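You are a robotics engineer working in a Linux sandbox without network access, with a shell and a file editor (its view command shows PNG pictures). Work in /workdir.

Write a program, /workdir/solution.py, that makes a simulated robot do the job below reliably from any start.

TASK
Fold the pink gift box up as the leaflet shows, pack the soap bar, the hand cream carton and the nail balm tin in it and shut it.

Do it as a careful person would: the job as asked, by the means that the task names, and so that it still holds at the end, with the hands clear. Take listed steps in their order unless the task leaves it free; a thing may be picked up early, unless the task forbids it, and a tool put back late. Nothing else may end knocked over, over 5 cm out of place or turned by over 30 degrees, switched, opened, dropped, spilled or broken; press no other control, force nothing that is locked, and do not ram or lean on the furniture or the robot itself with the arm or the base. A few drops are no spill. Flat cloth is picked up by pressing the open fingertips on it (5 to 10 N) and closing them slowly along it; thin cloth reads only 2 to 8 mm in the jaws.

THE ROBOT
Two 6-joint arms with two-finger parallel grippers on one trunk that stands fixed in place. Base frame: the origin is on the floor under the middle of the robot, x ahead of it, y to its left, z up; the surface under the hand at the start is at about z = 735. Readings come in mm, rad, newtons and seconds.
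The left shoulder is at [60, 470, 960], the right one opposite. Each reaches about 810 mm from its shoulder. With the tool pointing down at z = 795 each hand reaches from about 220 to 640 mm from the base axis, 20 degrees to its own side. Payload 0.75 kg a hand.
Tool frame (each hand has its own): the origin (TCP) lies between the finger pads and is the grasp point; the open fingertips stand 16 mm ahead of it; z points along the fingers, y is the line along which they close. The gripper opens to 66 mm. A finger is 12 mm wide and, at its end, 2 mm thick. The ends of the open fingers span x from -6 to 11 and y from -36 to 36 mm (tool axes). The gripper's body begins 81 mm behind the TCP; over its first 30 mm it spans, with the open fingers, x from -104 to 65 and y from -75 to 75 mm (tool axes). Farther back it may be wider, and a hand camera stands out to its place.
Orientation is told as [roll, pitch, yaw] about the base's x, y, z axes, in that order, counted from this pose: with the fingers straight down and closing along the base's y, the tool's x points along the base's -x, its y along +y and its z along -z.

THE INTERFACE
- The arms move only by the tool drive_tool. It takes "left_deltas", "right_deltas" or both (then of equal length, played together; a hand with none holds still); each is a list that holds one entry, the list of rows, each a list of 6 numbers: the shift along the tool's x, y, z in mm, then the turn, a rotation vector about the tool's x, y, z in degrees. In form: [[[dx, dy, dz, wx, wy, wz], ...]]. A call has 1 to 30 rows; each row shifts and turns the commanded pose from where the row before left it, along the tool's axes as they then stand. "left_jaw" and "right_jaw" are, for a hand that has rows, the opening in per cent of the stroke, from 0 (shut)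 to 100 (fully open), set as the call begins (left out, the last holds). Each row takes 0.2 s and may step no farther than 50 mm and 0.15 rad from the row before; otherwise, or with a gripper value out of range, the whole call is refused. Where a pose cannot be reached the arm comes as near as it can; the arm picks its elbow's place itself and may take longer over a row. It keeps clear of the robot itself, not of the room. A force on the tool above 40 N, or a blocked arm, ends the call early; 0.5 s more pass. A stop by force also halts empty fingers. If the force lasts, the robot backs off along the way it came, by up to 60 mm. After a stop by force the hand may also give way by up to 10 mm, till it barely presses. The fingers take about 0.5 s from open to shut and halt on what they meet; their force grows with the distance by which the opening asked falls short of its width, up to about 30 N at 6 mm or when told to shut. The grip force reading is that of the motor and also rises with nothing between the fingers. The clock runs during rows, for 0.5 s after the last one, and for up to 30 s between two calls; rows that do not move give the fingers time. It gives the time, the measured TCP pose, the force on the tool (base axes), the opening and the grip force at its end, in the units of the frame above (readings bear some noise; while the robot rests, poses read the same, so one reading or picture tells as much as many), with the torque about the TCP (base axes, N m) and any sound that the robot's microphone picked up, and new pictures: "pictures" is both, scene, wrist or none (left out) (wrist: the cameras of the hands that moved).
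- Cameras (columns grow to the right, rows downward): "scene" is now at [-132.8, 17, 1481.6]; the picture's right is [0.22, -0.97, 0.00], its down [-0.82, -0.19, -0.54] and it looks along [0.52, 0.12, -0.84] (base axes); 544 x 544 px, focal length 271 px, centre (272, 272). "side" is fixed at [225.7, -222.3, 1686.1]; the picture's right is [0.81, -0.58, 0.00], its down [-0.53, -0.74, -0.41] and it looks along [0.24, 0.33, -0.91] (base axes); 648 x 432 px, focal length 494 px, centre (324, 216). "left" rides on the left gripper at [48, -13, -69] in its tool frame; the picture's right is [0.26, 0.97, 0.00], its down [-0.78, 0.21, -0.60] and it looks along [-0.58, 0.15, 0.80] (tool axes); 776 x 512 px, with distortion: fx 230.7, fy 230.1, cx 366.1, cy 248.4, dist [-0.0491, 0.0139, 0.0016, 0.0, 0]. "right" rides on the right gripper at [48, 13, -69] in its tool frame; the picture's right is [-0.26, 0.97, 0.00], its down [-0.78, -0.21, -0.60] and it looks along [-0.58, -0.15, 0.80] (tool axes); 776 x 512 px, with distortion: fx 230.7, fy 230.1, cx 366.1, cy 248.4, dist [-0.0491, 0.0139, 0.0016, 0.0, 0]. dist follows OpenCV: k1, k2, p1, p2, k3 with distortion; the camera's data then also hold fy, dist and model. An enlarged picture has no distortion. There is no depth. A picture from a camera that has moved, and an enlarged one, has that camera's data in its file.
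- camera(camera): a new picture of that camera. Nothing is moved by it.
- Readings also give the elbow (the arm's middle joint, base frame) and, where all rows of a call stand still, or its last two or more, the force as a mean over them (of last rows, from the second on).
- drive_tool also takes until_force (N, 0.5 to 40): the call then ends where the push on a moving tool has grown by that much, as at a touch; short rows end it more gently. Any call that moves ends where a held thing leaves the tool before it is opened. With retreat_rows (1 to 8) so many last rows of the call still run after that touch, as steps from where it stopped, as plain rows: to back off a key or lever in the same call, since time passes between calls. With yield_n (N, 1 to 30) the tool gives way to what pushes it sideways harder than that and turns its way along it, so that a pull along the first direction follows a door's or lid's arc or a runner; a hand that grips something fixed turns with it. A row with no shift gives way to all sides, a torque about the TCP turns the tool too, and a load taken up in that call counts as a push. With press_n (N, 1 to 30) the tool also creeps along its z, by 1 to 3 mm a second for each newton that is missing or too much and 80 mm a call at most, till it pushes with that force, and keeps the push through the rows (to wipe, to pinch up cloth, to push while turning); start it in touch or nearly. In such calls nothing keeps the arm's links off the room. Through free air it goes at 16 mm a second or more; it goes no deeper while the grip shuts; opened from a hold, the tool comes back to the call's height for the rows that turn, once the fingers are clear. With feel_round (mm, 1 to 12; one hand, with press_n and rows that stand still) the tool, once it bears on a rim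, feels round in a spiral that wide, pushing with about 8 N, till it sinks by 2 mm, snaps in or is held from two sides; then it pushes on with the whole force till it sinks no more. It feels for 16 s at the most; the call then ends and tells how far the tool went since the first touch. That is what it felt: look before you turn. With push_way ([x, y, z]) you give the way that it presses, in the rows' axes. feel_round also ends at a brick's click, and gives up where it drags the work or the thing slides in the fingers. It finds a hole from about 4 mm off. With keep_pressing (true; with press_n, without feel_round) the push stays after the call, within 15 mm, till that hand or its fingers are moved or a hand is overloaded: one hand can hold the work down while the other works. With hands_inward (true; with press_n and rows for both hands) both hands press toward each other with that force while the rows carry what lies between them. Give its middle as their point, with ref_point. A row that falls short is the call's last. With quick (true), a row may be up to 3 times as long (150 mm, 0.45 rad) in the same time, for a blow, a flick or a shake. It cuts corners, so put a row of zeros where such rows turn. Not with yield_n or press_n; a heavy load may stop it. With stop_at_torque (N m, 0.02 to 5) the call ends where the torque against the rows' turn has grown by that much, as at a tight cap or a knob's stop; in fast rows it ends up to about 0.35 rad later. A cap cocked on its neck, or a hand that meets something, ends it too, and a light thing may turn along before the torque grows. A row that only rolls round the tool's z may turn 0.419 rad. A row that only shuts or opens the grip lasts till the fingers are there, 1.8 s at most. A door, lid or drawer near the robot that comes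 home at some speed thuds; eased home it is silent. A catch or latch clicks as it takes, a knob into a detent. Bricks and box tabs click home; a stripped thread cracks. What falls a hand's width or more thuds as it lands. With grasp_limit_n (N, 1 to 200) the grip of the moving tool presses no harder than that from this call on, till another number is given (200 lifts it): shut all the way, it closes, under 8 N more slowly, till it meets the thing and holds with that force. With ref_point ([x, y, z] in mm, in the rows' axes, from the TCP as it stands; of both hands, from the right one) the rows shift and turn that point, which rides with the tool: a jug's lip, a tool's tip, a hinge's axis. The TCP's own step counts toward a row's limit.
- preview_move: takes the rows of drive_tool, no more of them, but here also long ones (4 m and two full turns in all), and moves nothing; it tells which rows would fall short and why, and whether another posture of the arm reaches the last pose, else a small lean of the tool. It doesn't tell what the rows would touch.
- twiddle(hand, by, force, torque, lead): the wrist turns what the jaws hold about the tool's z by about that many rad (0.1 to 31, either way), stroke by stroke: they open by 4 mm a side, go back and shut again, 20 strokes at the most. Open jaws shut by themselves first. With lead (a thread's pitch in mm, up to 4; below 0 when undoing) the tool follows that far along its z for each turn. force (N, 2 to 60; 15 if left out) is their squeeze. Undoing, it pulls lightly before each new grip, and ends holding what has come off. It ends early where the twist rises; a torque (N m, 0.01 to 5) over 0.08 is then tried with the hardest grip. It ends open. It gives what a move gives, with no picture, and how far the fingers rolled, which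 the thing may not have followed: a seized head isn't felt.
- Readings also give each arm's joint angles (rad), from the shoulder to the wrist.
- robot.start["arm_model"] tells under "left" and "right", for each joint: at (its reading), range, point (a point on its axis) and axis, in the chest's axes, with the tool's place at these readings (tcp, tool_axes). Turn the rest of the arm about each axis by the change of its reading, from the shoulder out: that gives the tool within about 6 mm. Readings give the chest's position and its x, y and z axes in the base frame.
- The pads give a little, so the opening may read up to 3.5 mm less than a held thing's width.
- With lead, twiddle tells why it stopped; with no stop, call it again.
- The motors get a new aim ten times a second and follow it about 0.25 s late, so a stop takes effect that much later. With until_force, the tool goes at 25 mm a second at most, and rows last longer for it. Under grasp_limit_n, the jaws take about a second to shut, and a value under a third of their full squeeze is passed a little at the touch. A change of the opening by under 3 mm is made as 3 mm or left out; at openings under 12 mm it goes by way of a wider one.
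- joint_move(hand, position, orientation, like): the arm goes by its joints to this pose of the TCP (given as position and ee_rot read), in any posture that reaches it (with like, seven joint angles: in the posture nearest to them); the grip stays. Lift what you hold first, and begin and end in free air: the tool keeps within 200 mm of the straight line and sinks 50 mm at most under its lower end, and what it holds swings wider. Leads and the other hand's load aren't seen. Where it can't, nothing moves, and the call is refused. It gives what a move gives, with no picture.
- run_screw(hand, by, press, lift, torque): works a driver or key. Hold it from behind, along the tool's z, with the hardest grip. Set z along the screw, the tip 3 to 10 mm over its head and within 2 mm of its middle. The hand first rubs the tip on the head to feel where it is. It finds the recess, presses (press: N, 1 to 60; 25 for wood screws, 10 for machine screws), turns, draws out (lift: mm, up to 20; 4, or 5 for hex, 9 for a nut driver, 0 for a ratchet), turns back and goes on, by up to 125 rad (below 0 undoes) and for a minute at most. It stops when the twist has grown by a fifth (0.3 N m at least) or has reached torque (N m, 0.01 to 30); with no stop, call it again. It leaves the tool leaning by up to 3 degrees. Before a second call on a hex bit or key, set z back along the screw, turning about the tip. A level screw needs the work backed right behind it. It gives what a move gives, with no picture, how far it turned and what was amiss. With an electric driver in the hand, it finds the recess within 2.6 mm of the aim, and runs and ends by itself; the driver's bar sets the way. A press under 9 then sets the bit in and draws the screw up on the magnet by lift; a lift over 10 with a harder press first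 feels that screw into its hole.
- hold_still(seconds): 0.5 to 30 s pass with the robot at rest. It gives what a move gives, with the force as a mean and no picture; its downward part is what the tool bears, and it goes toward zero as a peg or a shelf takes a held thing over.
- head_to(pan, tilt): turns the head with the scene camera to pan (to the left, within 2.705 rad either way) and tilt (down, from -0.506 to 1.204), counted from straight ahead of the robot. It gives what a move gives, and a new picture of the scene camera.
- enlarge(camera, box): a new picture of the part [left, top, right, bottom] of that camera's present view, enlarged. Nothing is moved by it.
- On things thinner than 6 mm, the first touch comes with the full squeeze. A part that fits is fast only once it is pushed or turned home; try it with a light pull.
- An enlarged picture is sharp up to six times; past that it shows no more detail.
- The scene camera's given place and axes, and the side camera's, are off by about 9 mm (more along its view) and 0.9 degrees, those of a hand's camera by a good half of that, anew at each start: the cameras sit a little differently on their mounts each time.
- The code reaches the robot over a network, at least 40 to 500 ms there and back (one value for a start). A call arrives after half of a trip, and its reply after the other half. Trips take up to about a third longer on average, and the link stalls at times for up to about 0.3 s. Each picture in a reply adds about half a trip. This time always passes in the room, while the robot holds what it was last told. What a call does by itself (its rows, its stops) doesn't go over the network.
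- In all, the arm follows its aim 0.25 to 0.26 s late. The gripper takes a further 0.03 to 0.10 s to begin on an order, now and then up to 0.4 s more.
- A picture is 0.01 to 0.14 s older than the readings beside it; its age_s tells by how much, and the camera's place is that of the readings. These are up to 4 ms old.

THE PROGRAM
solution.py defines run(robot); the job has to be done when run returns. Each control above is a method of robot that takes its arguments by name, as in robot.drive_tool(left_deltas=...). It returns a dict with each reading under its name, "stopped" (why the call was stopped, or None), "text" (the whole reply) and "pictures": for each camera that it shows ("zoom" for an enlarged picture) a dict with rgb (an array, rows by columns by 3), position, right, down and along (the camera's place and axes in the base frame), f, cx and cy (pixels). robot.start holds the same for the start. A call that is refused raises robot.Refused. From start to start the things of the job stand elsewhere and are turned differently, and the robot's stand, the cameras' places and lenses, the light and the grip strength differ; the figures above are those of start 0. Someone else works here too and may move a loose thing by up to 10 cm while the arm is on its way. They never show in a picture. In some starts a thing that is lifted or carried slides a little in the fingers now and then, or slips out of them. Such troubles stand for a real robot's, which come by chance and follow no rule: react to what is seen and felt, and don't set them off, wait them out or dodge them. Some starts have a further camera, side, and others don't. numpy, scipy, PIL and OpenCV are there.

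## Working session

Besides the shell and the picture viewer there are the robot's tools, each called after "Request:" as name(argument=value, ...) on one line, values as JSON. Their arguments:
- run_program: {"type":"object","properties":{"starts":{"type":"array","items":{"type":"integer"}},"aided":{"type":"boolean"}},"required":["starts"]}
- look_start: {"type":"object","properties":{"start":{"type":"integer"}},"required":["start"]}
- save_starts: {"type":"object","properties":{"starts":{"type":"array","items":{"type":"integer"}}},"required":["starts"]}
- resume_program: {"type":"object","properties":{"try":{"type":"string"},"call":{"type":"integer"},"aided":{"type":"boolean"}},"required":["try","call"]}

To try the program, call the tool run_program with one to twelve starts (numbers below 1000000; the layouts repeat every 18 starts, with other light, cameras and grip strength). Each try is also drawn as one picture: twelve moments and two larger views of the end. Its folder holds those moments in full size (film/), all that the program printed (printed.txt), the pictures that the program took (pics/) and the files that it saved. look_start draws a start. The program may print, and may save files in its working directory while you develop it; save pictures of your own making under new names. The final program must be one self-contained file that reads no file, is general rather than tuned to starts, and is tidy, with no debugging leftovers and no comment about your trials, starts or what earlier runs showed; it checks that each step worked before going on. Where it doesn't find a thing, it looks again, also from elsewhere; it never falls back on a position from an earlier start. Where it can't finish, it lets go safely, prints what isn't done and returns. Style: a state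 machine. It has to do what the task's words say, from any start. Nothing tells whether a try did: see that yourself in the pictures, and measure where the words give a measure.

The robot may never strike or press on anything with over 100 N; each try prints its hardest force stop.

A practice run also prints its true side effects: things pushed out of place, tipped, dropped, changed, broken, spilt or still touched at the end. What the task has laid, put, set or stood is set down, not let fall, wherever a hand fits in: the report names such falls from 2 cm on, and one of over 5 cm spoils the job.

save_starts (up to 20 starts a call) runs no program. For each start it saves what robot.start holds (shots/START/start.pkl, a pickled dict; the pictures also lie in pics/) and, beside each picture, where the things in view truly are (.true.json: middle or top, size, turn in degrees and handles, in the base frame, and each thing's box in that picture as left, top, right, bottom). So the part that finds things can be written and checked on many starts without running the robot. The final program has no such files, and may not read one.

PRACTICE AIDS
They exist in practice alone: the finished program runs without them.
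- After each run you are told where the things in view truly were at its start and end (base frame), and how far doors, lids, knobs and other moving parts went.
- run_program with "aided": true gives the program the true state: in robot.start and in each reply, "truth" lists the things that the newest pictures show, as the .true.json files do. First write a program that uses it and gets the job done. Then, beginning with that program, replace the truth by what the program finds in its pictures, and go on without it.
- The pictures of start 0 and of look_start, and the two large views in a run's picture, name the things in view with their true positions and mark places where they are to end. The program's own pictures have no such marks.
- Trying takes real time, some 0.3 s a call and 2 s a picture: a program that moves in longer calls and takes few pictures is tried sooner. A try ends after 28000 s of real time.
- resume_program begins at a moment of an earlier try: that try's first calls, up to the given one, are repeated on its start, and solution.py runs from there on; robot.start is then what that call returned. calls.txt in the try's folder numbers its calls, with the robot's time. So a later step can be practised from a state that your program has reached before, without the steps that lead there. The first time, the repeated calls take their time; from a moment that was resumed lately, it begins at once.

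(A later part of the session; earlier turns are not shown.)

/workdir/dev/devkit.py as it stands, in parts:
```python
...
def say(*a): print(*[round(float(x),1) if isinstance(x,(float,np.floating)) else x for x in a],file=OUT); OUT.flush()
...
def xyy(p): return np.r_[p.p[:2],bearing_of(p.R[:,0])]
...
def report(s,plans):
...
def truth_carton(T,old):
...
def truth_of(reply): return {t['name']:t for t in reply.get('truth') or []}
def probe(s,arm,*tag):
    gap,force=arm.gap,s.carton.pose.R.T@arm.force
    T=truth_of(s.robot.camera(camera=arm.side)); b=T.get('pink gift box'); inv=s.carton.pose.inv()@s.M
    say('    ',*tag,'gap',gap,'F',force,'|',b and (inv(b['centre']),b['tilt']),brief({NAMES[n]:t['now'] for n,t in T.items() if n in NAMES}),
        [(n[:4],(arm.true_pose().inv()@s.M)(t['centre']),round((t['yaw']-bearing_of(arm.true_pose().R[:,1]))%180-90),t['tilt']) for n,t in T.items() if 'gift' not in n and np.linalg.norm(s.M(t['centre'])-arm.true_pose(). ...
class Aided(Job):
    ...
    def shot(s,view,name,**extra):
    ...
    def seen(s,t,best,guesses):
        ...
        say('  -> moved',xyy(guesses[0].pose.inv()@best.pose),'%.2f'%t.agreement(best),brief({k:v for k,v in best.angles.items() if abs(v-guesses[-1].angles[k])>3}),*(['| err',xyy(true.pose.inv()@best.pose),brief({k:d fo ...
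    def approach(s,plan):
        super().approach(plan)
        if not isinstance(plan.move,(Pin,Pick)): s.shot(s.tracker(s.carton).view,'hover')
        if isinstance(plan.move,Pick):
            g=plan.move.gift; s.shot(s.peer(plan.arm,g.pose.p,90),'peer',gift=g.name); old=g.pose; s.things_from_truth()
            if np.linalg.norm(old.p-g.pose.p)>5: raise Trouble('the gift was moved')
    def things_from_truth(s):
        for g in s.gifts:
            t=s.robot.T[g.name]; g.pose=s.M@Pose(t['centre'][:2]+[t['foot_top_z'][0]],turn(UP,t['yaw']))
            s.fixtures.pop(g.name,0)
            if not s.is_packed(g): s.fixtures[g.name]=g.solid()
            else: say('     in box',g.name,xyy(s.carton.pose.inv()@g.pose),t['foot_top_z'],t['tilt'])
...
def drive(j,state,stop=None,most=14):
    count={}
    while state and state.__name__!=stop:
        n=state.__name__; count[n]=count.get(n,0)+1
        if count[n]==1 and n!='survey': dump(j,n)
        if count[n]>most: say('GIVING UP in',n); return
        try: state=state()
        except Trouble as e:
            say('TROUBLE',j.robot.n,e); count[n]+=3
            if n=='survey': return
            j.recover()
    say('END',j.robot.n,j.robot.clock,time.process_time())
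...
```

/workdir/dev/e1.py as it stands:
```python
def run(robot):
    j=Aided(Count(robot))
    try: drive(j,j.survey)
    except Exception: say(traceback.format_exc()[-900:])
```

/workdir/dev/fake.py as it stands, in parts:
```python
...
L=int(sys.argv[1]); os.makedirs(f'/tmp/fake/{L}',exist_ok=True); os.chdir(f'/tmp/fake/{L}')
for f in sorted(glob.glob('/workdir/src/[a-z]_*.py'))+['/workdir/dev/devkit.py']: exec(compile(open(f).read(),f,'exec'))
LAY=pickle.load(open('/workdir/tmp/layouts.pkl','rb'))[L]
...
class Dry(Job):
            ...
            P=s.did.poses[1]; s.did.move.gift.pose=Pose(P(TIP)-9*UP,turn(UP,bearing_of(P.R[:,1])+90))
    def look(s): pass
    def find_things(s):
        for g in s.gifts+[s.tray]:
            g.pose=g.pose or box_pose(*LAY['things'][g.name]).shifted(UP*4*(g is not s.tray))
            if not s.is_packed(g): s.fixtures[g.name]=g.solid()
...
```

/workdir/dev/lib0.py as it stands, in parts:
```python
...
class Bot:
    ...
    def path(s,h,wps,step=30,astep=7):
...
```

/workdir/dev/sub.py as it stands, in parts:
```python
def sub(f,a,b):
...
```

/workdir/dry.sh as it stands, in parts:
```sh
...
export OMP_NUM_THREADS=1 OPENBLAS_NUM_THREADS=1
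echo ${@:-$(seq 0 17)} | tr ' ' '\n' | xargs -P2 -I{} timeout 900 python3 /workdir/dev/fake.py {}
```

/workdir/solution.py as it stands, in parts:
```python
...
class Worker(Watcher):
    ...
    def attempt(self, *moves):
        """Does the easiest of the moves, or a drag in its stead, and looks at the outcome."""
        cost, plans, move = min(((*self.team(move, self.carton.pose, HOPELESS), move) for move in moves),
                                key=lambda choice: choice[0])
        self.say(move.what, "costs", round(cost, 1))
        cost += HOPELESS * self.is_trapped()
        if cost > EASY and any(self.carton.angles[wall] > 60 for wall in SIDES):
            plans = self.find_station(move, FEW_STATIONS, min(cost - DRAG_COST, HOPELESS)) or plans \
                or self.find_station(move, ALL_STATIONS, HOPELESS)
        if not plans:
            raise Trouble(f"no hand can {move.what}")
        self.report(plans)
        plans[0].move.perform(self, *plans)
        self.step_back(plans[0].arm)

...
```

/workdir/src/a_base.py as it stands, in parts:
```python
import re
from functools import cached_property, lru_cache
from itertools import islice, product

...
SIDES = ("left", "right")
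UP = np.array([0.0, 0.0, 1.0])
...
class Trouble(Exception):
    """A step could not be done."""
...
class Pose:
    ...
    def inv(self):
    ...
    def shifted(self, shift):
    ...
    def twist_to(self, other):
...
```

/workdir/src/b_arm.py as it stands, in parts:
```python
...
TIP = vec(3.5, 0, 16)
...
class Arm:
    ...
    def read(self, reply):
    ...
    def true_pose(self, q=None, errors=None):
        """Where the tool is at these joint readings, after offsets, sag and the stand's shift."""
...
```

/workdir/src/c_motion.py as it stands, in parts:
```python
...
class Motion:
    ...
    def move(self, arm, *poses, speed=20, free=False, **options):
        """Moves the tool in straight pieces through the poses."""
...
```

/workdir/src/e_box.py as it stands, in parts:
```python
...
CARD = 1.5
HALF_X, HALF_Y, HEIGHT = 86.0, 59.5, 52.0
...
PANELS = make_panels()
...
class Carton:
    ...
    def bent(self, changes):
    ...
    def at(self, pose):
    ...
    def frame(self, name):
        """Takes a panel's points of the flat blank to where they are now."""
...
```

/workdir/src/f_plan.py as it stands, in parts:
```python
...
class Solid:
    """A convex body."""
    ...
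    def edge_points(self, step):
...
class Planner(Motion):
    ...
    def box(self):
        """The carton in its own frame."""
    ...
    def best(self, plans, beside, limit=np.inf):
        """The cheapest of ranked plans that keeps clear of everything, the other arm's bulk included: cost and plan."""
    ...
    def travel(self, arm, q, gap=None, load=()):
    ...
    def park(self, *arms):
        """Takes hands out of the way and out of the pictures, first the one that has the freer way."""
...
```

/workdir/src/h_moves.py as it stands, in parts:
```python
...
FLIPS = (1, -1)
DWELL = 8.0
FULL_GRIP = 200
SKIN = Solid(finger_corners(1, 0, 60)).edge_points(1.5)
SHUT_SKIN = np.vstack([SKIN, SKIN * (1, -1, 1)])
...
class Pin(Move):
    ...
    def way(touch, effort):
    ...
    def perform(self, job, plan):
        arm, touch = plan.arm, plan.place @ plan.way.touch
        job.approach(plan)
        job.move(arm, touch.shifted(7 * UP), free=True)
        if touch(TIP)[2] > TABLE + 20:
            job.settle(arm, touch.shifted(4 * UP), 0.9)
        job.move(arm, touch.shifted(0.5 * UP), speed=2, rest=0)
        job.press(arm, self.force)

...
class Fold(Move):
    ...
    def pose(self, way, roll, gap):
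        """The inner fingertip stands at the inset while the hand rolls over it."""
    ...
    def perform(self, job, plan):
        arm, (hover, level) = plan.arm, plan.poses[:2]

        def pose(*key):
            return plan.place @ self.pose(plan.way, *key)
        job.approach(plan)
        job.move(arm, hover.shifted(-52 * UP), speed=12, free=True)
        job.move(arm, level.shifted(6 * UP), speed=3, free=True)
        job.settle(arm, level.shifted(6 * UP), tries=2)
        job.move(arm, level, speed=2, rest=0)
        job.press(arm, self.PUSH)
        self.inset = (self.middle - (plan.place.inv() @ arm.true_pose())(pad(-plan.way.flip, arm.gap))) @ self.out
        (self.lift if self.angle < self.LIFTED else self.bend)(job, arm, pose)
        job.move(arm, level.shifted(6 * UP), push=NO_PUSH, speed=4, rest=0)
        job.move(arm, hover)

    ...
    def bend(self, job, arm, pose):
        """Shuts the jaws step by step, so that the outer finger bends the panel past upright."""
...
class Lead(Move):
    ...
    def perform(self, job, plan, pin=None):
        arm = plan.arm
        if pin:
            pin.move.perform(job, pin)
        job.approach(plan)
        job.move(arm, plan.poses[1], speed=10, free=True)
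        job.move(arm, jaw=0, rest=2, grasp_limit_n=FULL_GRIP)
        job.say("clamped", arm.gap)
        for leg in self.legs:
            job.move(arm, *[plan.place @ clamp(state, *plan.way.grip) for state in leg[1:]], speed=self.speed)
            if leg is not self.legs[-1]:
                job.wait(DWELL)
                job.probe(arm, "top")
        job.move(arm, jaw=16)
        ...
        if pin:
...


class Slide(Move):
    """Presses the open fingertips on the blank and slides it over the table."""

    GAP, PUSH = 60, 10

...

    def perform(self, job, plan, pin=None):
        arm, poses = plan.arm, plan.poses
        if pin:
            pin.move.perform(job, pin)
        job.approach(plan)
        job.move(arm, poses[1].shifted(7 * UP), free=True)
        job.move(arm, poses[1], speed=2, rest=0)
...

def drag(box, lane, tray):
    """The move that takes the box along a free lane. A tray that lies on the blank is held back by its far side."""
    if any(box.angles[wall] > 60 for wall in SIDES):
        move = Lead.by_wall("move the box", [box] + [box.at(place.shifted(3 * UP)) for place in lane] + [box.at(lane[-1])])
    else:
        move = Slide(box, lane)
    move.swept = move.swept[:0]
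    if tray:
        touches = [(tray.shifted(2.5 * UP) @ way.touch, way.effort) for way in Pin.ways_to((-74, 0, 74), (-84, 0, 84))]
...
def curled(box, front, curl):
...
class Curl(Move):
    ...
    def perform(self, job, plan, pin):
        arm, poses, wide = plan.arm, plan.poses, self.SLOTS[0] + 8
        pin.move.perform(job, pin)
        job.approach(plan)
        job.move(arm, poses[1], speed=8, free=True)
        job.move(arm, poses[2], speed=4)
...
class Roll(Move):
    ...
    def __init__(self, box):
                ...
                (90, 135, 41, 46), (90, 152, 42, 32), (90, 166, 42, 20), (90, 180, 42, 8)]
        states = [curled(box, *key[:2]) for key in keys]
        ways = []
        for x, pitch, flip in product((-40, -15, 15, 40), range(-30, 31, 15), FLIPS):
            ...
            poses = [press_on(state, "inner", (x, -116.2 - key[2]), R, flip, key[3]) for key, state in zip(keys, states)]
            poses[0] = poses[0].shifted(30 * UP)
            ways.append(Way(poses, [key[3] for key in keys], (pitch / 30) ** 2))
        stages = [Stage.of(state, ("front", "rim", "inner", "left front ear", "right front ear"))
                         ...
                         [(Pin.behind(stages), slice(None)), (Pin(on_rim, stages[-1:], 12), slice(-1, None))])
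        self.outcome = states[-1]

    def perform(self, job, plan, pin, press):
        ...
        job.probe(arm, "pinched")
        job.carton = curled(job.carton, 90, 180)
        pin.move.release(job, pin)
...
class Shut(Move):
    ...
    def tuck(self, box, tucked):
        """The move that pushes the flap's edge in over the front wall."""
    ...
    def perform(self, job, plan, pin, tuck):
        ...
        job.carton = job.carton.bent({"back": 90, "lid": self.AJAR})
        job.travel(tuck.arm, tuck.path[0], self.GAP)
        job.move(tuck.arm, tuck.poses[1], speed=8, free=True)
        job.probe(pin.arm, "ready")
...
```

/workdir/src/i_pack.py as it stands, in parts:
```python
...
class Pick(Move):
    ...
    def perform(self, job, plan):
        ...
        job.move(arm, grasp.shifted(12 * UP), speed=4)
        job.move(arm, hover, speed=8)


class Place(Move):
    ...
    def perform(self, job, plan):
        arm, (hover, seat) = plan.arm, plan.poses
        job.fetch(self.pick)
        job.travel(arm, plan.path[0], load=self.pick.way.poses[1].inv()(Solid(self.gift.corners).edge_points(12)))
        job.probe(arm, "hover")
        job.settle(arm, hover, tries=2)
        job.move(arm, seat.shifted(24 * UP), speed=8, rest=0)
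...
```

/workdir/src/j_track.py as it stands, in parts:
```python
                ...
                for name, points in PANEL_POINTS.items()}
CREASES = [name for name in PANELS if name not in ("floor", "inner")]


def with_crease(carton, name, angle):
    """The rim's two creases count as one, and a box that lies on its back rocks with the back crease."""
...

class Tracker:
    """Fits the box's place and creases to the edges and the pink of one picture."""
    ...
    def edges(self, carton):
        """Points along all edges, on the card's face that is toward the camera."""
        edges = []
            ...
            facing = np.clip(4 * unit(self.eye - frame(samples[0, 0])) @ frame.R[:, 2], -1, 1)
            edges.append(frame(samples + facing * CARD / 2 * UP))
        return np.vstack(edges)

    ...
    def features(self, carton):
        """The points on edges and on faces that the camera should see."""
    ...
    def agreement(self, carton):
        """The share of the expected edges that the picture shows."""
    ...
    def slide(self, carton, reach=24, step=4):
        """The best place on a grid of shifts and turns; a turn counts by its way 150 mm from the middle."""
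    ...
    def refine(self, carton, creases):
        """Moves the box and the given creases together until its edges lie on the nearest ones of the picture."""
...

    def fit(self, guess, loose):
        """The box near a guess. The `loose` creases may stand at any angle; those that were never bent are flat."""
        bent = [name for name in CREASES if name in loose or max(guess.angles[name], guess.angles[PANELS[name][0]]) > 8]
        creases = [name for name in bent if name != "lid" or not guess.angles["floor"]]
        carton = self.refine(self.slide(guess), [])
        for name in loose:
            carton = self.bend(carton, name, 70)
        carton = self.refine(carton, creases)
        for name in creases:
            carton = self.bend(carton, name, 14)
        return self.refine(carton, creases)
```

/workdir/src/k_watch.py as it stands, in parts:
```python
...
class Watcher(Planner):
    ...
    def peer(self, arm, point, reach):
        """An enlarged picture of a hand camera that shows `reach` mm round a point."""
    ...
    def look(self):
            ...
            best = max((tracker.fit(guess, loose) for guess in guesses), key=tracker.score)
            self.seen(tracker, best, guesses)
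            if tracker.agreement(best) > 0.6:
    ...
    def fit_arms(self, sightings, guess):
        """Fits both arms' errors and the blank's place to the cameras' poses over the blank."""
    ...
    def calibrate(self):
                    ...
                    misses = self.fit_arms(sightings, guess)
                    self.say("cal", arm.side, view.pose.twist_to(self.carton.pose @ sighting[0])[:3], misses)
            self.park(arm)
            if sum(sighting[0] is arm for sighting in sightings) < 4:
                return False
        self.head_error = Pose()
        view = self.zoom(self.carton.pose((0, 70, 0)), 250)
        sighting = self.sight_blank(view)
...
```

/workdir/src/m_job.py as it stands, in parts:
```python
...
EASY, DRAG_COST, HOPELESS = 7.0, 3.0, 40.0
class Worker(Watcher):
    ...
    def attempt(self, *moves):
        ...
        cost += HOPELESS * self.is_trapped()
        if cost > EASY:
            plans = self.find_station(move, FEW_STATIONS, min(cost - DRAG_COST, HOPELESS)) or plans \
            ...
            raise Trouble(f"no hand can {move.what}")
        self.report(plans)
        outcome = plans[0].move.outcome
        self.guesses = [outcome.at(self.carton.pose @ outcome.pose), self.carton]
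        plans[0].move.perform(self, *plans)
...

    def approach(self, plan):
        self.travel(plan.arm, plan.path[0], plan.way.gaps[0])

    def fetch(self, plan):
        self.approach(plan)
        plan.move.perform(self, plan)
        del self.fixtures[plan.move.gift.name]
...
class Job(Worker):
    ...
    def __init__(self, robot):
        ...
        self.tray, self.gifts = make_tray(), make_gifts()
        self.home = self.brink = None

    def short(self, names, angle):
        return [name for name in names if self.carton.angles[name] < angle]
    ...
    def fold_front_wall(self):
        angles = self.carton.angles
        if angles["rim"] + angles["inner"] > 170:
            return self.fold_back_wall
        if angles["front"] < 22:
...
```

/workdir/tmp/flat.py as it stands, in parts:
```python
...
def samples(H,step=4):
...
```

```bash
cd /workdir; python3 - <<'E'
import sys,re; sys.path.insert(0,'dev')
from sub import sub
f='src/j_track.py'
sub(f,'''            edges.append(frame(samples + facing * CARD / 2 * UP))
''','''            sideways = 1 - np.maximum(0, (samples[:, 2:] - samples[:, :1]) @ frame.R[2])
            edges.append(frame(samples + facing * sideways[..., None] * CARD / 2 * UP))
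''')
sub(f,"on the card's face that is toward the camera","on the card's face that is toward the camera or else on top of it")
f='src/m_job.py'
sub(f,'''    def approach(self, plan):
        self.travel(plan.arm, plan.path[0], plan.way.gaps[0])

    def fetch(self, plan):
        self.approach(plan)
''','''    def approach(self, plan, load=()):
        """Takes a hand to the start of a plan. The plan follows the box if that has shifted a little meanwhile."""
        self.travel(plan.arm, plan.path[0], None if len(load) else plan.way.gaps[0], load)
        tracker = self.tracker(self.carton)
        if len(tracker.features(self.carton)[0]) > 70:
            found = tracker.refine(tracker.slide(self.carton), [])
            shift = np.linalg.norm((found.pose @ plan.way.poses[1]).p - plan.poses[1].p)
            self.hovered(tracker, found, shift)
            if shift > 8 or tracker.agreement(found) < 0.45:
                raise Trouble("the box is no longer where it was")
            self.carton = max((self.carton, found), key=tracker.score)
        plan.place = self.carton.pose
        return plan.poses

    def fetch(self, plan):
        self.travel(plan.arm, plan.path[0], plan.way.gaps[0])
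        self.peek(plan)
''')
f='src/h_moves.py'
sub(f,'''        arm, touch = plan.arm, plan.place @ plan.way.touch
        job.approach(plan)
''','''        job.approach(plan)
        arm, touch = plan.arm, plan.place @ plan.way.touch
''')
sub(f,"plan.arm, plan.poses[:2]","plan.arm, job.approach(plan)[:2]")
sub(f,'''        job.approach(plan)
        job.move(arm, hover.shifted(-52''','''        job.move(arm, hover.shifted(-52''')
s=open(f).read()
s=s.replace('''        arm, poses = plan.arm, plan.poses
        if pin:
            pin.move.perform(job, pin)
        job.approach(plan)
''','''        if pin:
            pin.move.perform(job, pin)
        arm, poses = plan.arm, job.approach(plan)
''').replace('''        arm, poses = plan.arm, plan.poses
        pin.move.perform(job, pin)
        job.approach(plan)
''','''        pin.move.perform(job, pin)
        arm, poses = plan.arm, job.approach(plan)
''').replace('''        arm, poses, wide = plan.arm, plan.poses, self.SLOTS[0] + 8
        pin.move.perform(job, pin)
        job.approach(plan)
''','''        pin.move.perform(job, pin)
        arm, poses, wide = plan.arm, job.approach(plan), self.SLOTS[0] + 8
''').replace('''        job.travel(tuck.arm, tuck.path[0], self.GAP)
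''','''        job.approach(tuck)
''')
open(f,'w').write(s)
sub('src/i_pack.py','''        arm, (hover, seat) = plan.arm, plan.poses
        job.fetch(self.pick)
        job.travel(arm, plan.path[0], load=self.pick.way.poses[1].inv()(Solid(self.gift.corners).edge_points(12)))
''','''        job.fetch(self.pick)
        load = self.pick.way.poses[1].inv()(Solid(self.gift.corners).edge_points(12))
        arm, (hover, seat) = plan.arm, job.approach(plan, load)
''')
sub('src/i_pack.py','''grasp_limit_n=FULL_GRIP)
''','''grasp_limit_n=FULL_GRIP)
        job.probe(arm, "left")
''')
sub('src/i_pack.py','''        job.move(arm, hover, speed=8)
''','''        job.move(arm, hover, speed=8)
        job.probe(arm, "lifted")
''')
f='dev/devkit.py'
s=open(f).read()
a=s.index('    def approach(s,plan):'); b=s.index('    def things_from_truth')
s=s[:a]+'''    def hovered(s,t,found,shift):
        s.shot(t.view,'hover',what=s.what); T=truth_of(s.robot.last); true=s.M@truth_carton(T,found.at(s.M.inv()@found.pose)).pose
        if shift>1.2 or t.agreement(found)<0.7: say('    hover',len(t.features(found)[0]),'%.2f'%t.agreement(found),xyy(s.carton.pose.inv()@found.pose),'err',xyy(true.inv()@found.pose))
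    def peek(s,plan):
        g=plan.move.gift; s.shot(s.peer(plan.arm,g.pose.p,90),'peer',gift=g.name); old=g.pose; s.things_from_truth()
        if np.linalg.norm(old.p-g.pose.p)>5: raise Trouble('the gift was moved')
'''+s[b:]
open(f,'w').write(s)
sub(f,'''    T=truth_of(s.robot.camera(camera=arm.side));''','''    if tag[0] in('gripped','lifted','hover','seated','left'): s.shot(s.peer(arm,arm.true_pose()((0,0,40 if tag[0]=='left' else 12)),70),'hand_'+tag[0],what=s.what,tool=(arm.true_pose().p,arm.true_pose().R),gap=gap)
    else: s.robot.camera(camera=arm.side)
    T=truth_of(s.robot.last);''')
sub('dev/fake.py','''    def look(s): pass
''','''    def look(s): pass
    def peek(s,p): pass
    def approach(s,plan,load=()): s.travel(plan.arm, plan.path[0], None if len(load) else plan.way.gaps[0], load); return plan.poses
''')
E
cd tmp;  python3 t1.py 046_start{3,4} | awk 'NR%3==0' | sed -E 's/s .*\|//' | cut -c1-150; cd ..; ./dry.sh 4 3;  python3 drysum.py 4 3 | grep -o "DONE.*\|Trouble.*\|Error.*"; ./mk.sh dev/e1.py
cat > lg.sh <<'E'
#!/bin/bash
# lg.sh start [run]
d=$(ls -d /workdir/runs/${2:-*}_start$1 | tail -1)
grep -v "^cal\|^\[\|^station\|costs [0-6]\.\|^ *[~^]*$\|^tray" $d/out.txt | sed -E 's/ +/ /g; s/cpu=[0-9]+ //; s/ t=[0-9]+//; s/\[ /[/g; s/ \]/]/g; s/ \[\]//; s/ \{\}//; s/array//g; s/\(the readings.*//; s/(along|pitch|flip): //g; s/ the / /g; s/([0-9])\.([] ])/\1\2/g;'"s/'//g" | awk '/^stroke/{printf "%s%s/%s ",(p?"":"strokes(" $2 ") "),$4,$5;p=1;next}{p=0;print}' | cut -c1-${W:-190}
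E
```

```text
DONE 537 1373.6 24.3
DONE 522 1326.2 25.7
Traceback (most recent call last):
  File "/workdir/tmp/t1.py", line 9, in <module>
    c=t.fit(c,[w] if w in PANELS else ["left"],24)
TypeError: Tracker.fit() takes 3 positional arguments but 4 were given
```

Request:
run_program(starts=[10,5,4], aided=true)

```text
start 10: the program ran to its end; ended at 908 s after 406 calls; force stops 0; side effects: none; picture: runs/047_start10/film.png
truly, at the start (base frame, mm): pink gift box middle [360.0, -26.0, 736.0], turned -50.0 degrees; soap bar middle [662.0, -126.0, 749.0], turned 165.0 degrees; pink gift box inside top [361.0, -26.0, 737.0], turned -50.0 degrees; hand cream carton middle [564.0, -137.0, 749.0], turned -113.0 degrees; nail balm tin middle [630.0, -210.0, 748.0], turned 159.0 degrees; pink gift box left side middle [288.0, 60.0, 736.0], turned to -0.0 degrees (shut 90.0, open 0.0); pink gift box left front ear middle [222.0, 4.0, 736.0], turned to -0.0 degrees (shut 90.0, open 0.0); pink gift box right front ear middle [364.0, -167.0, 736.0], turned to -0.0 degrees (shut 90.0, open 0.0); pink gift box left back ear middle [354.0, 114.0, 736.0], turned to 0.0 degrees (shut 90.0, open 0.0); pink gift box front wall middle [294.0, -81.0, 736.0], turned to -0.0 degrees (shut 90.0, open 0.0); pink gift box wall top middle [272.0, -99.0, 736.0], turned to -0.0 degrees (shut 90.0, open 0.0); pink gift box back wall middle [426.0, 28.0, 736.0], turned to -0.0 degrees (shut 90.0, open 0.0); pink gift box inner wall middle [250.0, -117.0, 736.0], turned to -0.0 degrees (shut 90.0, open 0.0); pink gift box right side middle [431.0, -113.0, 736.0], turned to -0.0 degrees (shut 90.0, open 0.0); pink gift box left lid wing middle [426.0, 161.0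, 736.0], turned to 0.0 degrees (shut 90.0, open 0.0); pink gift box lid middle [489.0, 81.0, 736.0], turned to -0.0 degrees (shut 90.0, open 0.0)
truly, at the end (base frame, mm): pink gift box middle [359.0, -27.0, 736.0], turned -44.0 degrees; soap bar middle [667.0, -136.0, 749.0], turned 166.0 degrees; pink gift box inside top [360.0, -26.0, 737.0], turned -44.0 degrees; hand cream carton middle [569.0, -148.0, 749.0], turned -112.0 degrees; nail balm tin middle [637.0, -220.0, 748.0], turned 160.0 degrees; pink gift box left lid wing middle [405.0, 167.0, 736.0], turned to 0.2 degrees (shut 90.0, open 0.0); pink gift box right front ear middle [360.0, -108.0, 762.0], turned to 89.6 degrees (shut 90.0, open 0.0); pink gift box wall top middle [319.0, -68.0, 788.0], turned to 87.2 degrees (shut 90.0, open 0.0); pink gift box right side middle [421.0, -87.0, 762.0], turned to 89.0 degrees (shut 90.0, open 0.0); pink gift box lid flap middle [530.0, 149.0, 736.0], turned to 0.0 degrees (shut 90.0, open 0.0); pink gift box front wall middle [317.0, -70.0, 762.0], turned to 89.5 degrees (shut 90.0, open 0.0); pink gift box inner wall middle [321.0, -66.0, 763.0], turned to 92.0 degrees (shut 90.0, open 0.0); pink gift box left back ear middle [358.0, 56.0, 762.0], turned to 86.7 degrees (shut 90.0, open 0.0); pink gift box lid middle [476.0, 93.0, 736.0], turned to 0.0 degrees (shut 90.0, open 0.0); pink gift box left side middle [297.0, 33.0, 762.0], turned to 89.1 degrees (shut 90.0, open 0.0)
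truly, parts that move: pink gift box left side turns from 90 (shut) to 0 (open) degrees: -0 at the start, -0 to 145.8 on the way, 89.1 at the end; pink gift box left front ear turns from 90 (shut) to 0 (open) degrees: -0 at the start, -10.2 to 147.5 on the way, 89.6 at the end; pink gift box right front ear turns from 90 (shut) to 0 (open) degrees: -0 at the start, -10.4 to 147 on the way, 89.6 at the end; pink gift box left back ear turns from 90 (shut) to 0 (open) degrees: 0 at the start, -10.5 to 147 on the way, 86.7 at the end; pink gift box front wall turns from 90 (shut) to 0 (open) degrees: -0 at the start, -0.2 to 89.8 on the way, 89.5 at the end; pink gift box wall top turns from 90 (shut) to 0 (open) degrees: -0 at the start, -0.3 to 99.3 on the way, 87.2 at the end; pink gift box back wall turns from 90 (shut) to 0 (open) degrees: -0 at the start, -4.6 to 2.5 on the way, -0 at the end; pink gift box inner wall turns from 90 (shut) to 0 (open) degrees: -0 at the start, -0 to 106.8 on the way, 92 at the end

start 5: the program ran to its end; ended at 93 s after 43 calls; force stops 0; side effects: none; picture: runs/047_start5/film.png
truly, at the start (base frame, mm): pink gift box middle [344.0, 34.0, 736.0], turned -71.0 degrees; soap bar middle [568.0, -235.0, 749.0], turned 152.0 degrees; pink gift box inside top [345.0, 34.0, 737.0], turned -71.0 degrees; hand cream carton middle [470.0, -223.0, 749.0], turned -126.0 degrees; nail balm tin middle [517.0, -309.0, 748.0], turned 146.0 degrees; gift goods tray middle [513.0, -252.0, 739.0], turned 146.0 degrees; pink gift box back wall middle [425.0, 62.0, 736.0], turned to -0.0 degrees (shut 90.0, open 0.0); pink gift box front wall middle [263.0, 6.0, 736.0], turned to -0.0 degrees (shut 90.0, open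 0.0); pink gift box left side middle [307.0, 140.0, 736.0], turned to -0.0 degrees (shut 90.0, open 0.0); pink gift box wall top middle [236.0, -4.0, 736.0], turned to -0.0 degrees (shut 90.0, open 0.0); pink gift box left back ear middle [387.0, 167.0, 736.0], turned to 0.0 degrees (shut 90.0, open 0.0); pink gift box right side middle [380.0, -72.0, 736.0], turned to -0.0 degrees (shut 90.0, open 0.0); pink gift box left front ear middle [225.0, 111.0, 736.0], turned to -0.0 degrees (shut 90.0, open 0.0); pink gift box right back ear middle [460.0, -44.0, 736.0], turned to 0.0 degrees (shut 90.0, open 0.0); pink gift box inner wall middle [209.0, -13.0, 736.0], turned to -0.0 degrees (shut 90.0, open 0.0); pink gift box right front ear middle [298.0, -100.0, 736.0], turned to -0.0 degrees (shut 90.0, open 0.0)
truly, at the end (base frame, mm): pink gift box middle [344.0, 34.0, 736.0], turned -71.0 degrees; soap bar middle [568.0, -235.0, 749.0], turned 152.0 degrees; pink gift box inside top [345.0, 34.0, 737.0], turned -71.0 degrees; hand cream carton middle [470.0, -223.0, 749.0], turned -126.0 degrees; nail balm tin middle [517.0, -309.0, 748.0], turned 146.0 degrees; gift goods tray middle [513.0, -252.0, 739.0], turned 146.0 degrees; pink gift box left back ear middle [387.0, 167.0, 736.0], turned to 0.0 degrees (shut 90.0, open 0.0); pink gift box left lid wing middle [472.0, 186.0, 736.0], turned to 0.0 degrees (shut 90.0, open 0.0); pink gift box left side middle [307.0, 140.0, 736.0], turned to -0.0 degrees (shut 90.0, open 0.0); pink gift box right front ear middle [298.0, -100.0, 736.0], turned to -0.0 degrees (shut 90.0, open 0.0); pink gift box left front ear middle [225.0, 111.0, 736.0], turned to -0.0 degrees (shut 90.0, open 0.0); pink gift box right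 side middle [380.0, -72.0, 736.0], turned to -0.0 degrees (shut 90.0, open 0.0)
truly, parts that move: pink gift box back wall turns from 90 (shut) to 0 (open) degrees: -0 at the start, -0 to -0 on the way, -0 at the end; pink gift box front wall turns from 90 (shut) to 0 (open) degrees: -0 at the start, -0 to -0 on the way, -0 at the end; pink gift box left side turns from 90 (shut) to 0 (open) degrees: -0 at the start, -0 to -0 on the way, -0 at the end; pink gift box wall top turns from 90 (shut) to 0 (open) degrees: -0 at the start, -0 to -0 on the way, -0 at the end; pink gift box left back ear turns from 90 (shut) to 0 (open) degrees: 0 at the start, 0 to 0 on the way, 0 at the end; pink gift box right side turns from 90 (shut) to 0 (open) degrees: -0 at the start, -0 to -0 on the way, -0 at the end; pink gift box left front ear turns from 90 (shut) to 0 (open) degrees: -0 at the start, -0 to -0 on the way, -0 at the end; pink gift box right back ear turns from 90 (shut) to 0 (open) degrees: 0 at the start, 0 to 0 on the way, 0 at the end

start 4: the program ran to its end; ended at 658 s after 311 calls; force stops 0; side effects: none; picture: runs/047_start4/film.png
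truly, at the start (base frame, mm): pink gift box middle [326.0, 67.0, 736.0], turned -54.0 degrees; soap bar middle [514.0, -48.0, 750.0], turned -150.0 degrees; pink gift box inside top [327.0, 68.0, 737.0], turned -54.0 degrees; hand cream carton middle [452.0, -125.0, 750.0], turned -68.0 degrees; nail balm tin middle [551.0, -129.0, 749.0], turned -156.0 degrees; pink gift box right front ear middle [321.0, -74.0, 736.0], turned to 0.1 degrees (shut 90.0, open 0.0); pink gift box back wall middle [396.0, 117.0, 736.0], turned to -0.0 degrees (shut 90.0, open 0.0); pink gift box left side middle [261.0, 158.0, 736.0], turned to 0.0 degrees (shut 90.0, open 0.0); pink gift box left back ear middle [330.0, 208.0, 736.0], turned to 0.0 degrees (shut 90.0, open 0.0); pink gift box front wall middle [256.0, 17.0, 736.0], turned to -0.0 degrees (shut 90.0, open 0.0); pink gift box right side middle [391.0, -24.0, 736.0], turned to -0.1 degrees (shut 90.0, open 0.0); pink gift box lid middle [462.0, 165.0, 736.0], turned to 0.0 degrees (shut 90.0, open 0.0); pink gift box wall top middle [233.0, 1.0, 736.0], turned to 0.0 degrees (shut 90.0, open 0.0); pink gift box left front ear middle [191.0, 108.0, 736.0], turned to 0.0 degrees (shut 90.0, open 0.0); pink gift box right back ear middle [460.0, 26.0, 736.0], turned to 0.0 degrees (shut 90.0, open 0.0); pink gift box inner wall middle [211.0, -15.0, 736.0], turned to 0.0 degrees (shut 90.0, open 0.0)
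truly, at the end (base frame, mm): pink gift box middle [346.0, 138.0, 736.0], turned -76.0 degrees; soap bar middle [521.0, -47.0, 749.0], turned -152.0 degrees; pink gift box inside top [348.0, 139.0, 737.0], turned -76.0 degrees; hand cream carton middle [457.0, -123.0, 749.0], turned -70.0 degrees; nail balm tin middle [555.0, -130.0, 748.0], turned -158.0 degrees; pink gift box left back ear middle [405.0, 249.0, 762.0], turned to -11.7 degrees (shut 90.0, open 0.0); pink gift box left side middle [325.0, 223.0, 762.0], turned to 88.0 degrees (shut 90.0, open 0.0); pink gift box left front ear middle [240.0, 207.0, 762.0], turned to -11.7 degrees (shut 90.0, open 0.0); pink gift box left lid wing middle [487.0, 280.0, 736.0], turned to 0.1 degrees (shut 90.0, open 0.0); gift box leaflet middle [669.0, 375.0, 868.0], turned -61.0 degrees; pink gift box back wall middle [429.0, 160.0, 736.0], turned to 0.0 degrees (shut 90.0, open 0.0); pink gift box lid middle [509.0, 180.0, 736.0], turned to -0.0 degrees (shut 90.0, open 0.0); pink gift box front wall middle [263.0, 117.0, 736.0], turned to 0.0 degrees (shut 90.0, open 0.0); pink gift box wall top middle [236.0, 110.0, 736.0], turned to -0.0 degrees (shut 90.0, open 0.0); pink gift box lid flap middle [584.0, 200.0, 736.0], turned to 0.0 degrees (shut 90.0, open 0.0); pink gift box inner wall middle [209.0, 103.0, 736.0], turned to -0.0 degrees (shut 90.0, open 0.0)
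truly, parts that move: pink gift box right front ear turns from 90 (shut) to 0 (open) degrees: 0.1 at the start, 0 to 0.2 on the way, 0.2 at the end; pink gift box back wall turns from 90 (shut) to 0 (open) degrees: -0 at the start, -0.1 to 0.1 on the way, 0 at the end; pink gift box left side turns from 90 (shut) to 0 (open) degrees: 0 at the start, 0 to 150.2 on the way, 88 at the end; pink gift box left back ear turns from 90 (shut) to 0 (open) degrees: 0 at the start, -28.4 to 0 on the way, -11.7 at the end; pink gift box front wall turns from 90 (shut) to 0 (open) degrees: -0 at the start, -0 to 0.2 on the way, 0 at the end; pink gift box right side turns from 90 (shut) to 0 (open) degrees: -0.1 at the start, -0.1 to 0.1 on the way, 0.1 at the end; pink gift box lid turns from 90 (shut) to 0 (open) degrees: 0 at the start, -0.1 to 0.1 on the way, -0 at the end; pink gift box wall top turns from 90 (shut) to 0 (open) degrees: 0 at the start, 0 to 0 on the way, -0 at the end
```

```bash
cd /workdir; ./lg.sh 10 | grep -v "^clamped 0.[6-9]\| top gap\|File\|^ self\|^ if\|^ try"; echo == 5; tail -8 runs/047_start5/out.txt | cut -c1-150; echo == 4; ./lg.sh 4 | grep -v "File\|^ self\|^ if\|^ try" | head -22
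```

```text
 -> moved [0 -0.1 0.1] 0.97 | err [0 -0.1 0.1] 
 46 fold right right 0.7 {along: 0, pitch: 0, flip: -1} [110 0 2] [-0 0]
strokes(8.4) 59.9/59.6 55.6/57.2 50.4/50.8 48.1/33.0  -> moved [3.9 0.3 0.8] 0.95 rig=54 rbe=-3 | err [0.6 0.3 0] rig=3
 83 fold right right 1.0 {along: 0, pitch: 12, flip: -1} [91 5 3] [-0 0.2]
 bent 26.6 15.8 gap 10.2 F [1.6 -2.5 23] | (([3.9, 0.5, 1]), 0) rig=146 rfe=-10 rbe=-11
 -> moved [0.8 -1.9 -0.3] 0.97 rig=86 | err [-0 0.1 -0.3] 
 111 fold left right 1.5 {along: 0, pitch: -12, flip: 1} [-110 5 3] [0 0.2]
strokes(8.3) 59.8/58.9 55.5/56.9 50.3/49.0 48.0/42.0 48.0/30.6  -> moved [-1.7 -5 1.7] 0.83 lef=47 | err [-0.4 0.4 -0.2] 
 155 fold left right 1.2 {along: 0, pitch: -12, flip: 1} [-91 5 3] [0 0.2]
 bent 27.9 16.5 gap 10.1 F [-2.3 1.5 20.5] | (([-1 , -1.1, 1]), 0) lef=146 lfe=-10 lbe=-10 rig=86
 -> moved [0.4 -1 -0.1] 0.97 lef=87 | err [-0 0.4 -0.3] 
 184 fold left back ear left 0.7 [-88 94 37] [0.1 0]
 184 hold box down right 0.0 [73 -150 6] [0 0]
clamped 1.0
 -> moved [0.7 0.8 -0.2] 0.96 lbe=84 | err [0.6 0.1 -0.4] 
 205 fold right front ear right 0.8 [89 -94 37] [-0.1 0]
 205 hold box down left 0.0 [-68 155 6] [0 0]
clamped 1.0
 -> moved [-0.7 -1 -0.5] 0.95 rfe=91 | err [0.4 0.1 -0] rfe=3
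 226 fold right back ear right 4.5 [90 94 37] [-0.1 0.2]
 226 hold box down left 0.6 [-67 146 9] [0.2 -0.4]
 hover 371 0.92 [1.4 0.2 -0.3] err [0.5 0.8 0]
clamped 1.0
 -> moved [-1.6 -1.9 -1.3] 0.93 rbe=88 | err [0.5 0.3 -0.3] 
fold left front ear costs inf
 247 move box left 0.0 [-88 0 37] [0.1 0]
clamped 1.0
 -> moved [-0.1 0.2 0.1] 0.93 | err [0.8 0.6 -0.4] 
 256 fold left front ear left 0.5 [-88 -94 37] [0.1 0]
 256 hold box down right 1.1 [64 -152 9] [-0.6 0]
clamped 1.0
 -> moved [-0.6 1 -0] 0.93 lfe=88 | err [0.2 1.3 -0.1] 
 278 raise front wall left 3.0 [-88 0 37] [0 -0.8]
clamped 1.0
 -> moved [0.6 -0.8 -0.1] 0.90 fro=34 rim=5 | err [0.7 0.7 -0.4] rim=3
 291 bend front walls top right 0.7 {flip: 1} [0 -133 55] [0 0.2]
 291 hold box down left 0.2 [-64 80 7] [0.2 -0.1]
 hover 316 0.89 [1.8 -0.1 -0.1] err [0.1 0.9 -0.2]
HALT 309 stopped in row 5 (right hand): held thing left tool; commanded pose is now measured one
 bent gap 7.3 F [0.9 -5 2.8] | (([-0.1, -1.8, 1]), 0) fro=24 rim=81 inn=6 lef=86 lfe=88 lbe=87 rig=84 rfe=87
 -> moved [1.1 -1.3 -0.5] 0.88 rim=44 | err [0.2 0.9 -0.6] 
 319 roll front wall in right 0.0 [40 -134 62] [0 0]
 319 hold box down left 0.0 [-65 90 6] [0 0]
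 319 hold box down left 0.5 [-70 -56 60] [0.3 0]
 pinched gap 6.0 F [1 3 1.2] | (([-0.3, -1.3, 1]), 0) fro=90 rim=74 inn=107 lef=89 lfe=90 lbe=87 rig=89 rfe=90
SOUND 349 click, click
 -> moved [0.1 -0 -0.2] 0.79 fro=90 rim=90 inn=66 rig=89 rfe=97 | err [0.6 0.1 -0.4] inn=-26 rfe=7
 356 roll front wall in right 0.3 [40 -40 22] [-0.3 0]
 356 hold box down left 0.0 [-65 90 6] [0 0]
 356 hold box down left 0.5 [-70 -56 60] [0.3 0]
 pinched gap 0.0 F [-2.1 4.4 -0.3] | (([-11.7, -44.7, 1]), 0) fro=90 rim=87 inn=92 lef=89 lbe=87 rig=89 rfe=90 rbe=88
 hover 92 0.27 [-2.3 -9.4 9] err [1.4 36.8 16.3]
TROUBLE 380 box is no longer where it was
 -> moved [-3.3 -24.5 -7] 0.35 fro=67 inn=82 lbe=80 rbe=79 | err [-0.7 22.6 0.4] fro=-22 inn=-10 rfe=5 rbe=-9
 -> moved [0.3 0.1 -0] 0.79 inn=47 | err [-0.4 0.4 0.3] inn=-45 rfe=8
 389 move box left 0.0 [-87 0 37] [0 0]
 389 hold box down right 0.3 [229 41 9] [0 0]
clamped 1.0
 -> moved [2.6 -0.9 0.9] 0.80 | err [0.3 0.1 0] inn=-45 rfe=7
Traceback (most recent call last):
RuntimeError: too many tries
== 5
[96, 96]
cal right [1.5 1.7 7.9] [1.1 0.7 0.5 0.6 1.1 0.6 1.4 1.3 0.6 4.6]
[69, 69]
cal right [ 0.1  0.2 -3.6] [1.1 0.7 0.5 0.6 1.1 0.6 1.3 1.1 0.7 6.3 2.1]
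[94, 94]
cal right [ 1.2 -1.8  0.8] [1.1 0.7 0.5 0.6 1.1 0.6 1.3 1.2 0.7 6.3 2.1 0.5]
[253, 254]
TROUBLE 43 the cameras don't agree on the blank
== 4
 -> moved [0 -0.1 0] 0.92 | err [0 -0.1 0] 
fold left costs 15.2
 46 move box left 0.0 [30 160 2] [0 0]
 46 hold box down right 0.2 [312 -47 9] [0 0]
 -> moved [26.5 -26.9 4.2] 0.93 | err [0.4 -0.2 -0] 
fold left costs 9.6
 64 move box left 0.0 [30 160 2] [0 0]
 64 hold box down right 0.2 [313 -45 9] [0 0]
 -> moved [24.8 -24.9 4.5] 0.93 | err [0 -0.3 -0] 
fold left costs 9.1
 82 move box left 0.0 [30 160 2] [0 0]
 82 hold box down right 0.2 [314 -49 9] [0 0]
 -> moved [23.5 -24 4.8] 0.93 | err [0.2 -0.1 -0.1] 
fold left costs 9.1
 100 move box left 0.0 [30 160 2] [0 0]
 100 hold box down right 0.2 [315 -51 9] [0 0]
 -> moved [23.3 -23.2 4.7] 0.93 | err [0 0 -0] 
fold left costs 9.1
 118 move box left 0.0 [30 160 1] [0 0]
 118 hold box down right 0.2 [315 -52 9] [0 0]
 -> moved [23.1 -22.3 4.7] 0.93 | err [0.1 -0.2 -0] 
fold left costs 9.1
```

```bash
cd /workdir; grep -c . runs/047_start10/calls.txt; grep "cpu=" runs/047_start10/out.txt | tail -1 | cut -c1-40; python3 - <<'E'
import sys,re; sys.path.insert(0,'dev')
from sub import sub
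f='src/h_moves.py'
s=open(f).read()
a=s.index('class Slide('); b=s.index('def drag(')
s=s[:a]+s[b:]
open(f,'w').write(s)
sub(f,'''    if any(box.angles[wall] > 60 for wall in SIDES):
        move = Lead''','''    move = Lead''')
sub(f,'''    else:
        move = Slide(box, lane)
''','')
sub(f,'''        states = [curled(box, *key[:2]) for key in keys]
''','''        keys = keys if curl < 180 else [(90, 166, 42, 30)] * 2 + keys[-2:]
        states = [curled(box, *key[:2]) for key in keys]
''')
sub(f,'''            poses[0] = poses[0].shifted(30 * UP)
''','''            poses[0] = poses[0].shifted(max(30, HEIGHT + 20 - poses[0](TIP)[2]) * UP)
''')
f='src/m_job.py'
sub(f,'cost > EASY:','cost > EASY and any(self.carton.angles[wall] > 60 for wall in SIDES):')
sub(f,'''        if angles["rim"] + angles["inner"] > 170:
''','''        if angles["front"] == 90 and (self.clicks or self.tries["roll the front wall in"] > 2):
''')
sub(f,'''        self.report(plans)
''','''        self.report(plans)
        self.tries[plans[0].move.what] += 1
''')
sub(f,'''        self.home = self.brink = None
''','''        self.home = self.brink = None
        self.tries = Counter()
''')
sub('src/a_base.py','import re\n','import re\nfrom collections import Counter\n')
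f='src/j_track.py'
s=open(f).read()
a=s.index('    def fit(')
s=s[:a]+'''    def fit(self, guess, loose):
        """The box near a guess, where the `loose` creases may stand at any angle."""
        creases = free_creases(guess, loose)
        carton = self.refine(self.slide(guess), [])
        for name in creases:
            carton = self.bend(carton, name, 70) if name in loose else carton
        carton = self.refine(carton, creases)
        for name in creases:
            carton = self.bend(carton, name, 14)
        return self.refine(carton, creases)
'''
s=s.replace('''class Tracker:''','''def free_creases(carton, loose):
    """The creases worth measuring: not those that were never bent, nor those that the tabs or the table hold."""
    angles = carton.angles
    held = [name for name in CREASES if angles["front"] == 90 and name in LOCKED] + ["lid"] * bool(angles["floor"])
    return [name for name in CREASES if name not in held and (name in loose or max(angles[name], angles[PANELS[name][0]]) > 8)]


class Tracker:''').replace('''def with_crease(''','''def with_crease(''',1).replace('''("floor", "inner")]
''','''("floor", "inner")]
''')
open(f,'w').write(s)
sub('src/h_moves.py','''DWELL = 8.0
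''','''DWELL = 8.0
LOCKED = dict.fromkeys(("left", "right", "front", "rim", "inner", "left front ear", "right front ear"), 90)
''')
sub('src/h_moves.py','self.outcome = states[-1]','self.outcome = box.bent(LOCKED)')
sub('src/h_moves.py','job.carton = curled(job.carton, 90, 180)','job.carton = job.carton.bent(LOCKED)')
f='src/k_watch.py'
sub(f,'''            self.seen(tracker''','''            best = best.bent(LOCKED) if best.angles["front"] > 83 else best  # only the tabs can hold it that steep
            self.seen(tracker''')
sub(f,'''                    self.say("cal", arm.side, view.pose.twist_to(self.carton.pose @ sighting[0])[:3], misses)
            self.park(arm)
''','''                    self.say("cal", arm.side, view.pose.twist_to(self.carton.pose @ sighting[0])[:3], misses)
            self.park(arm)
            if sightings and misses.max() > 3:
                del sightings[misses.argmax()]
                misses = self.fit_arms(sightings, guess)
''')
sub('dev/devkit.py',"if count[n]==1 and n!='survey'","if n!='survey'")
E
./mk.sh dev/e1.py
```

```text
406
   389 t=861 cpu=69 hold the box down ri
```

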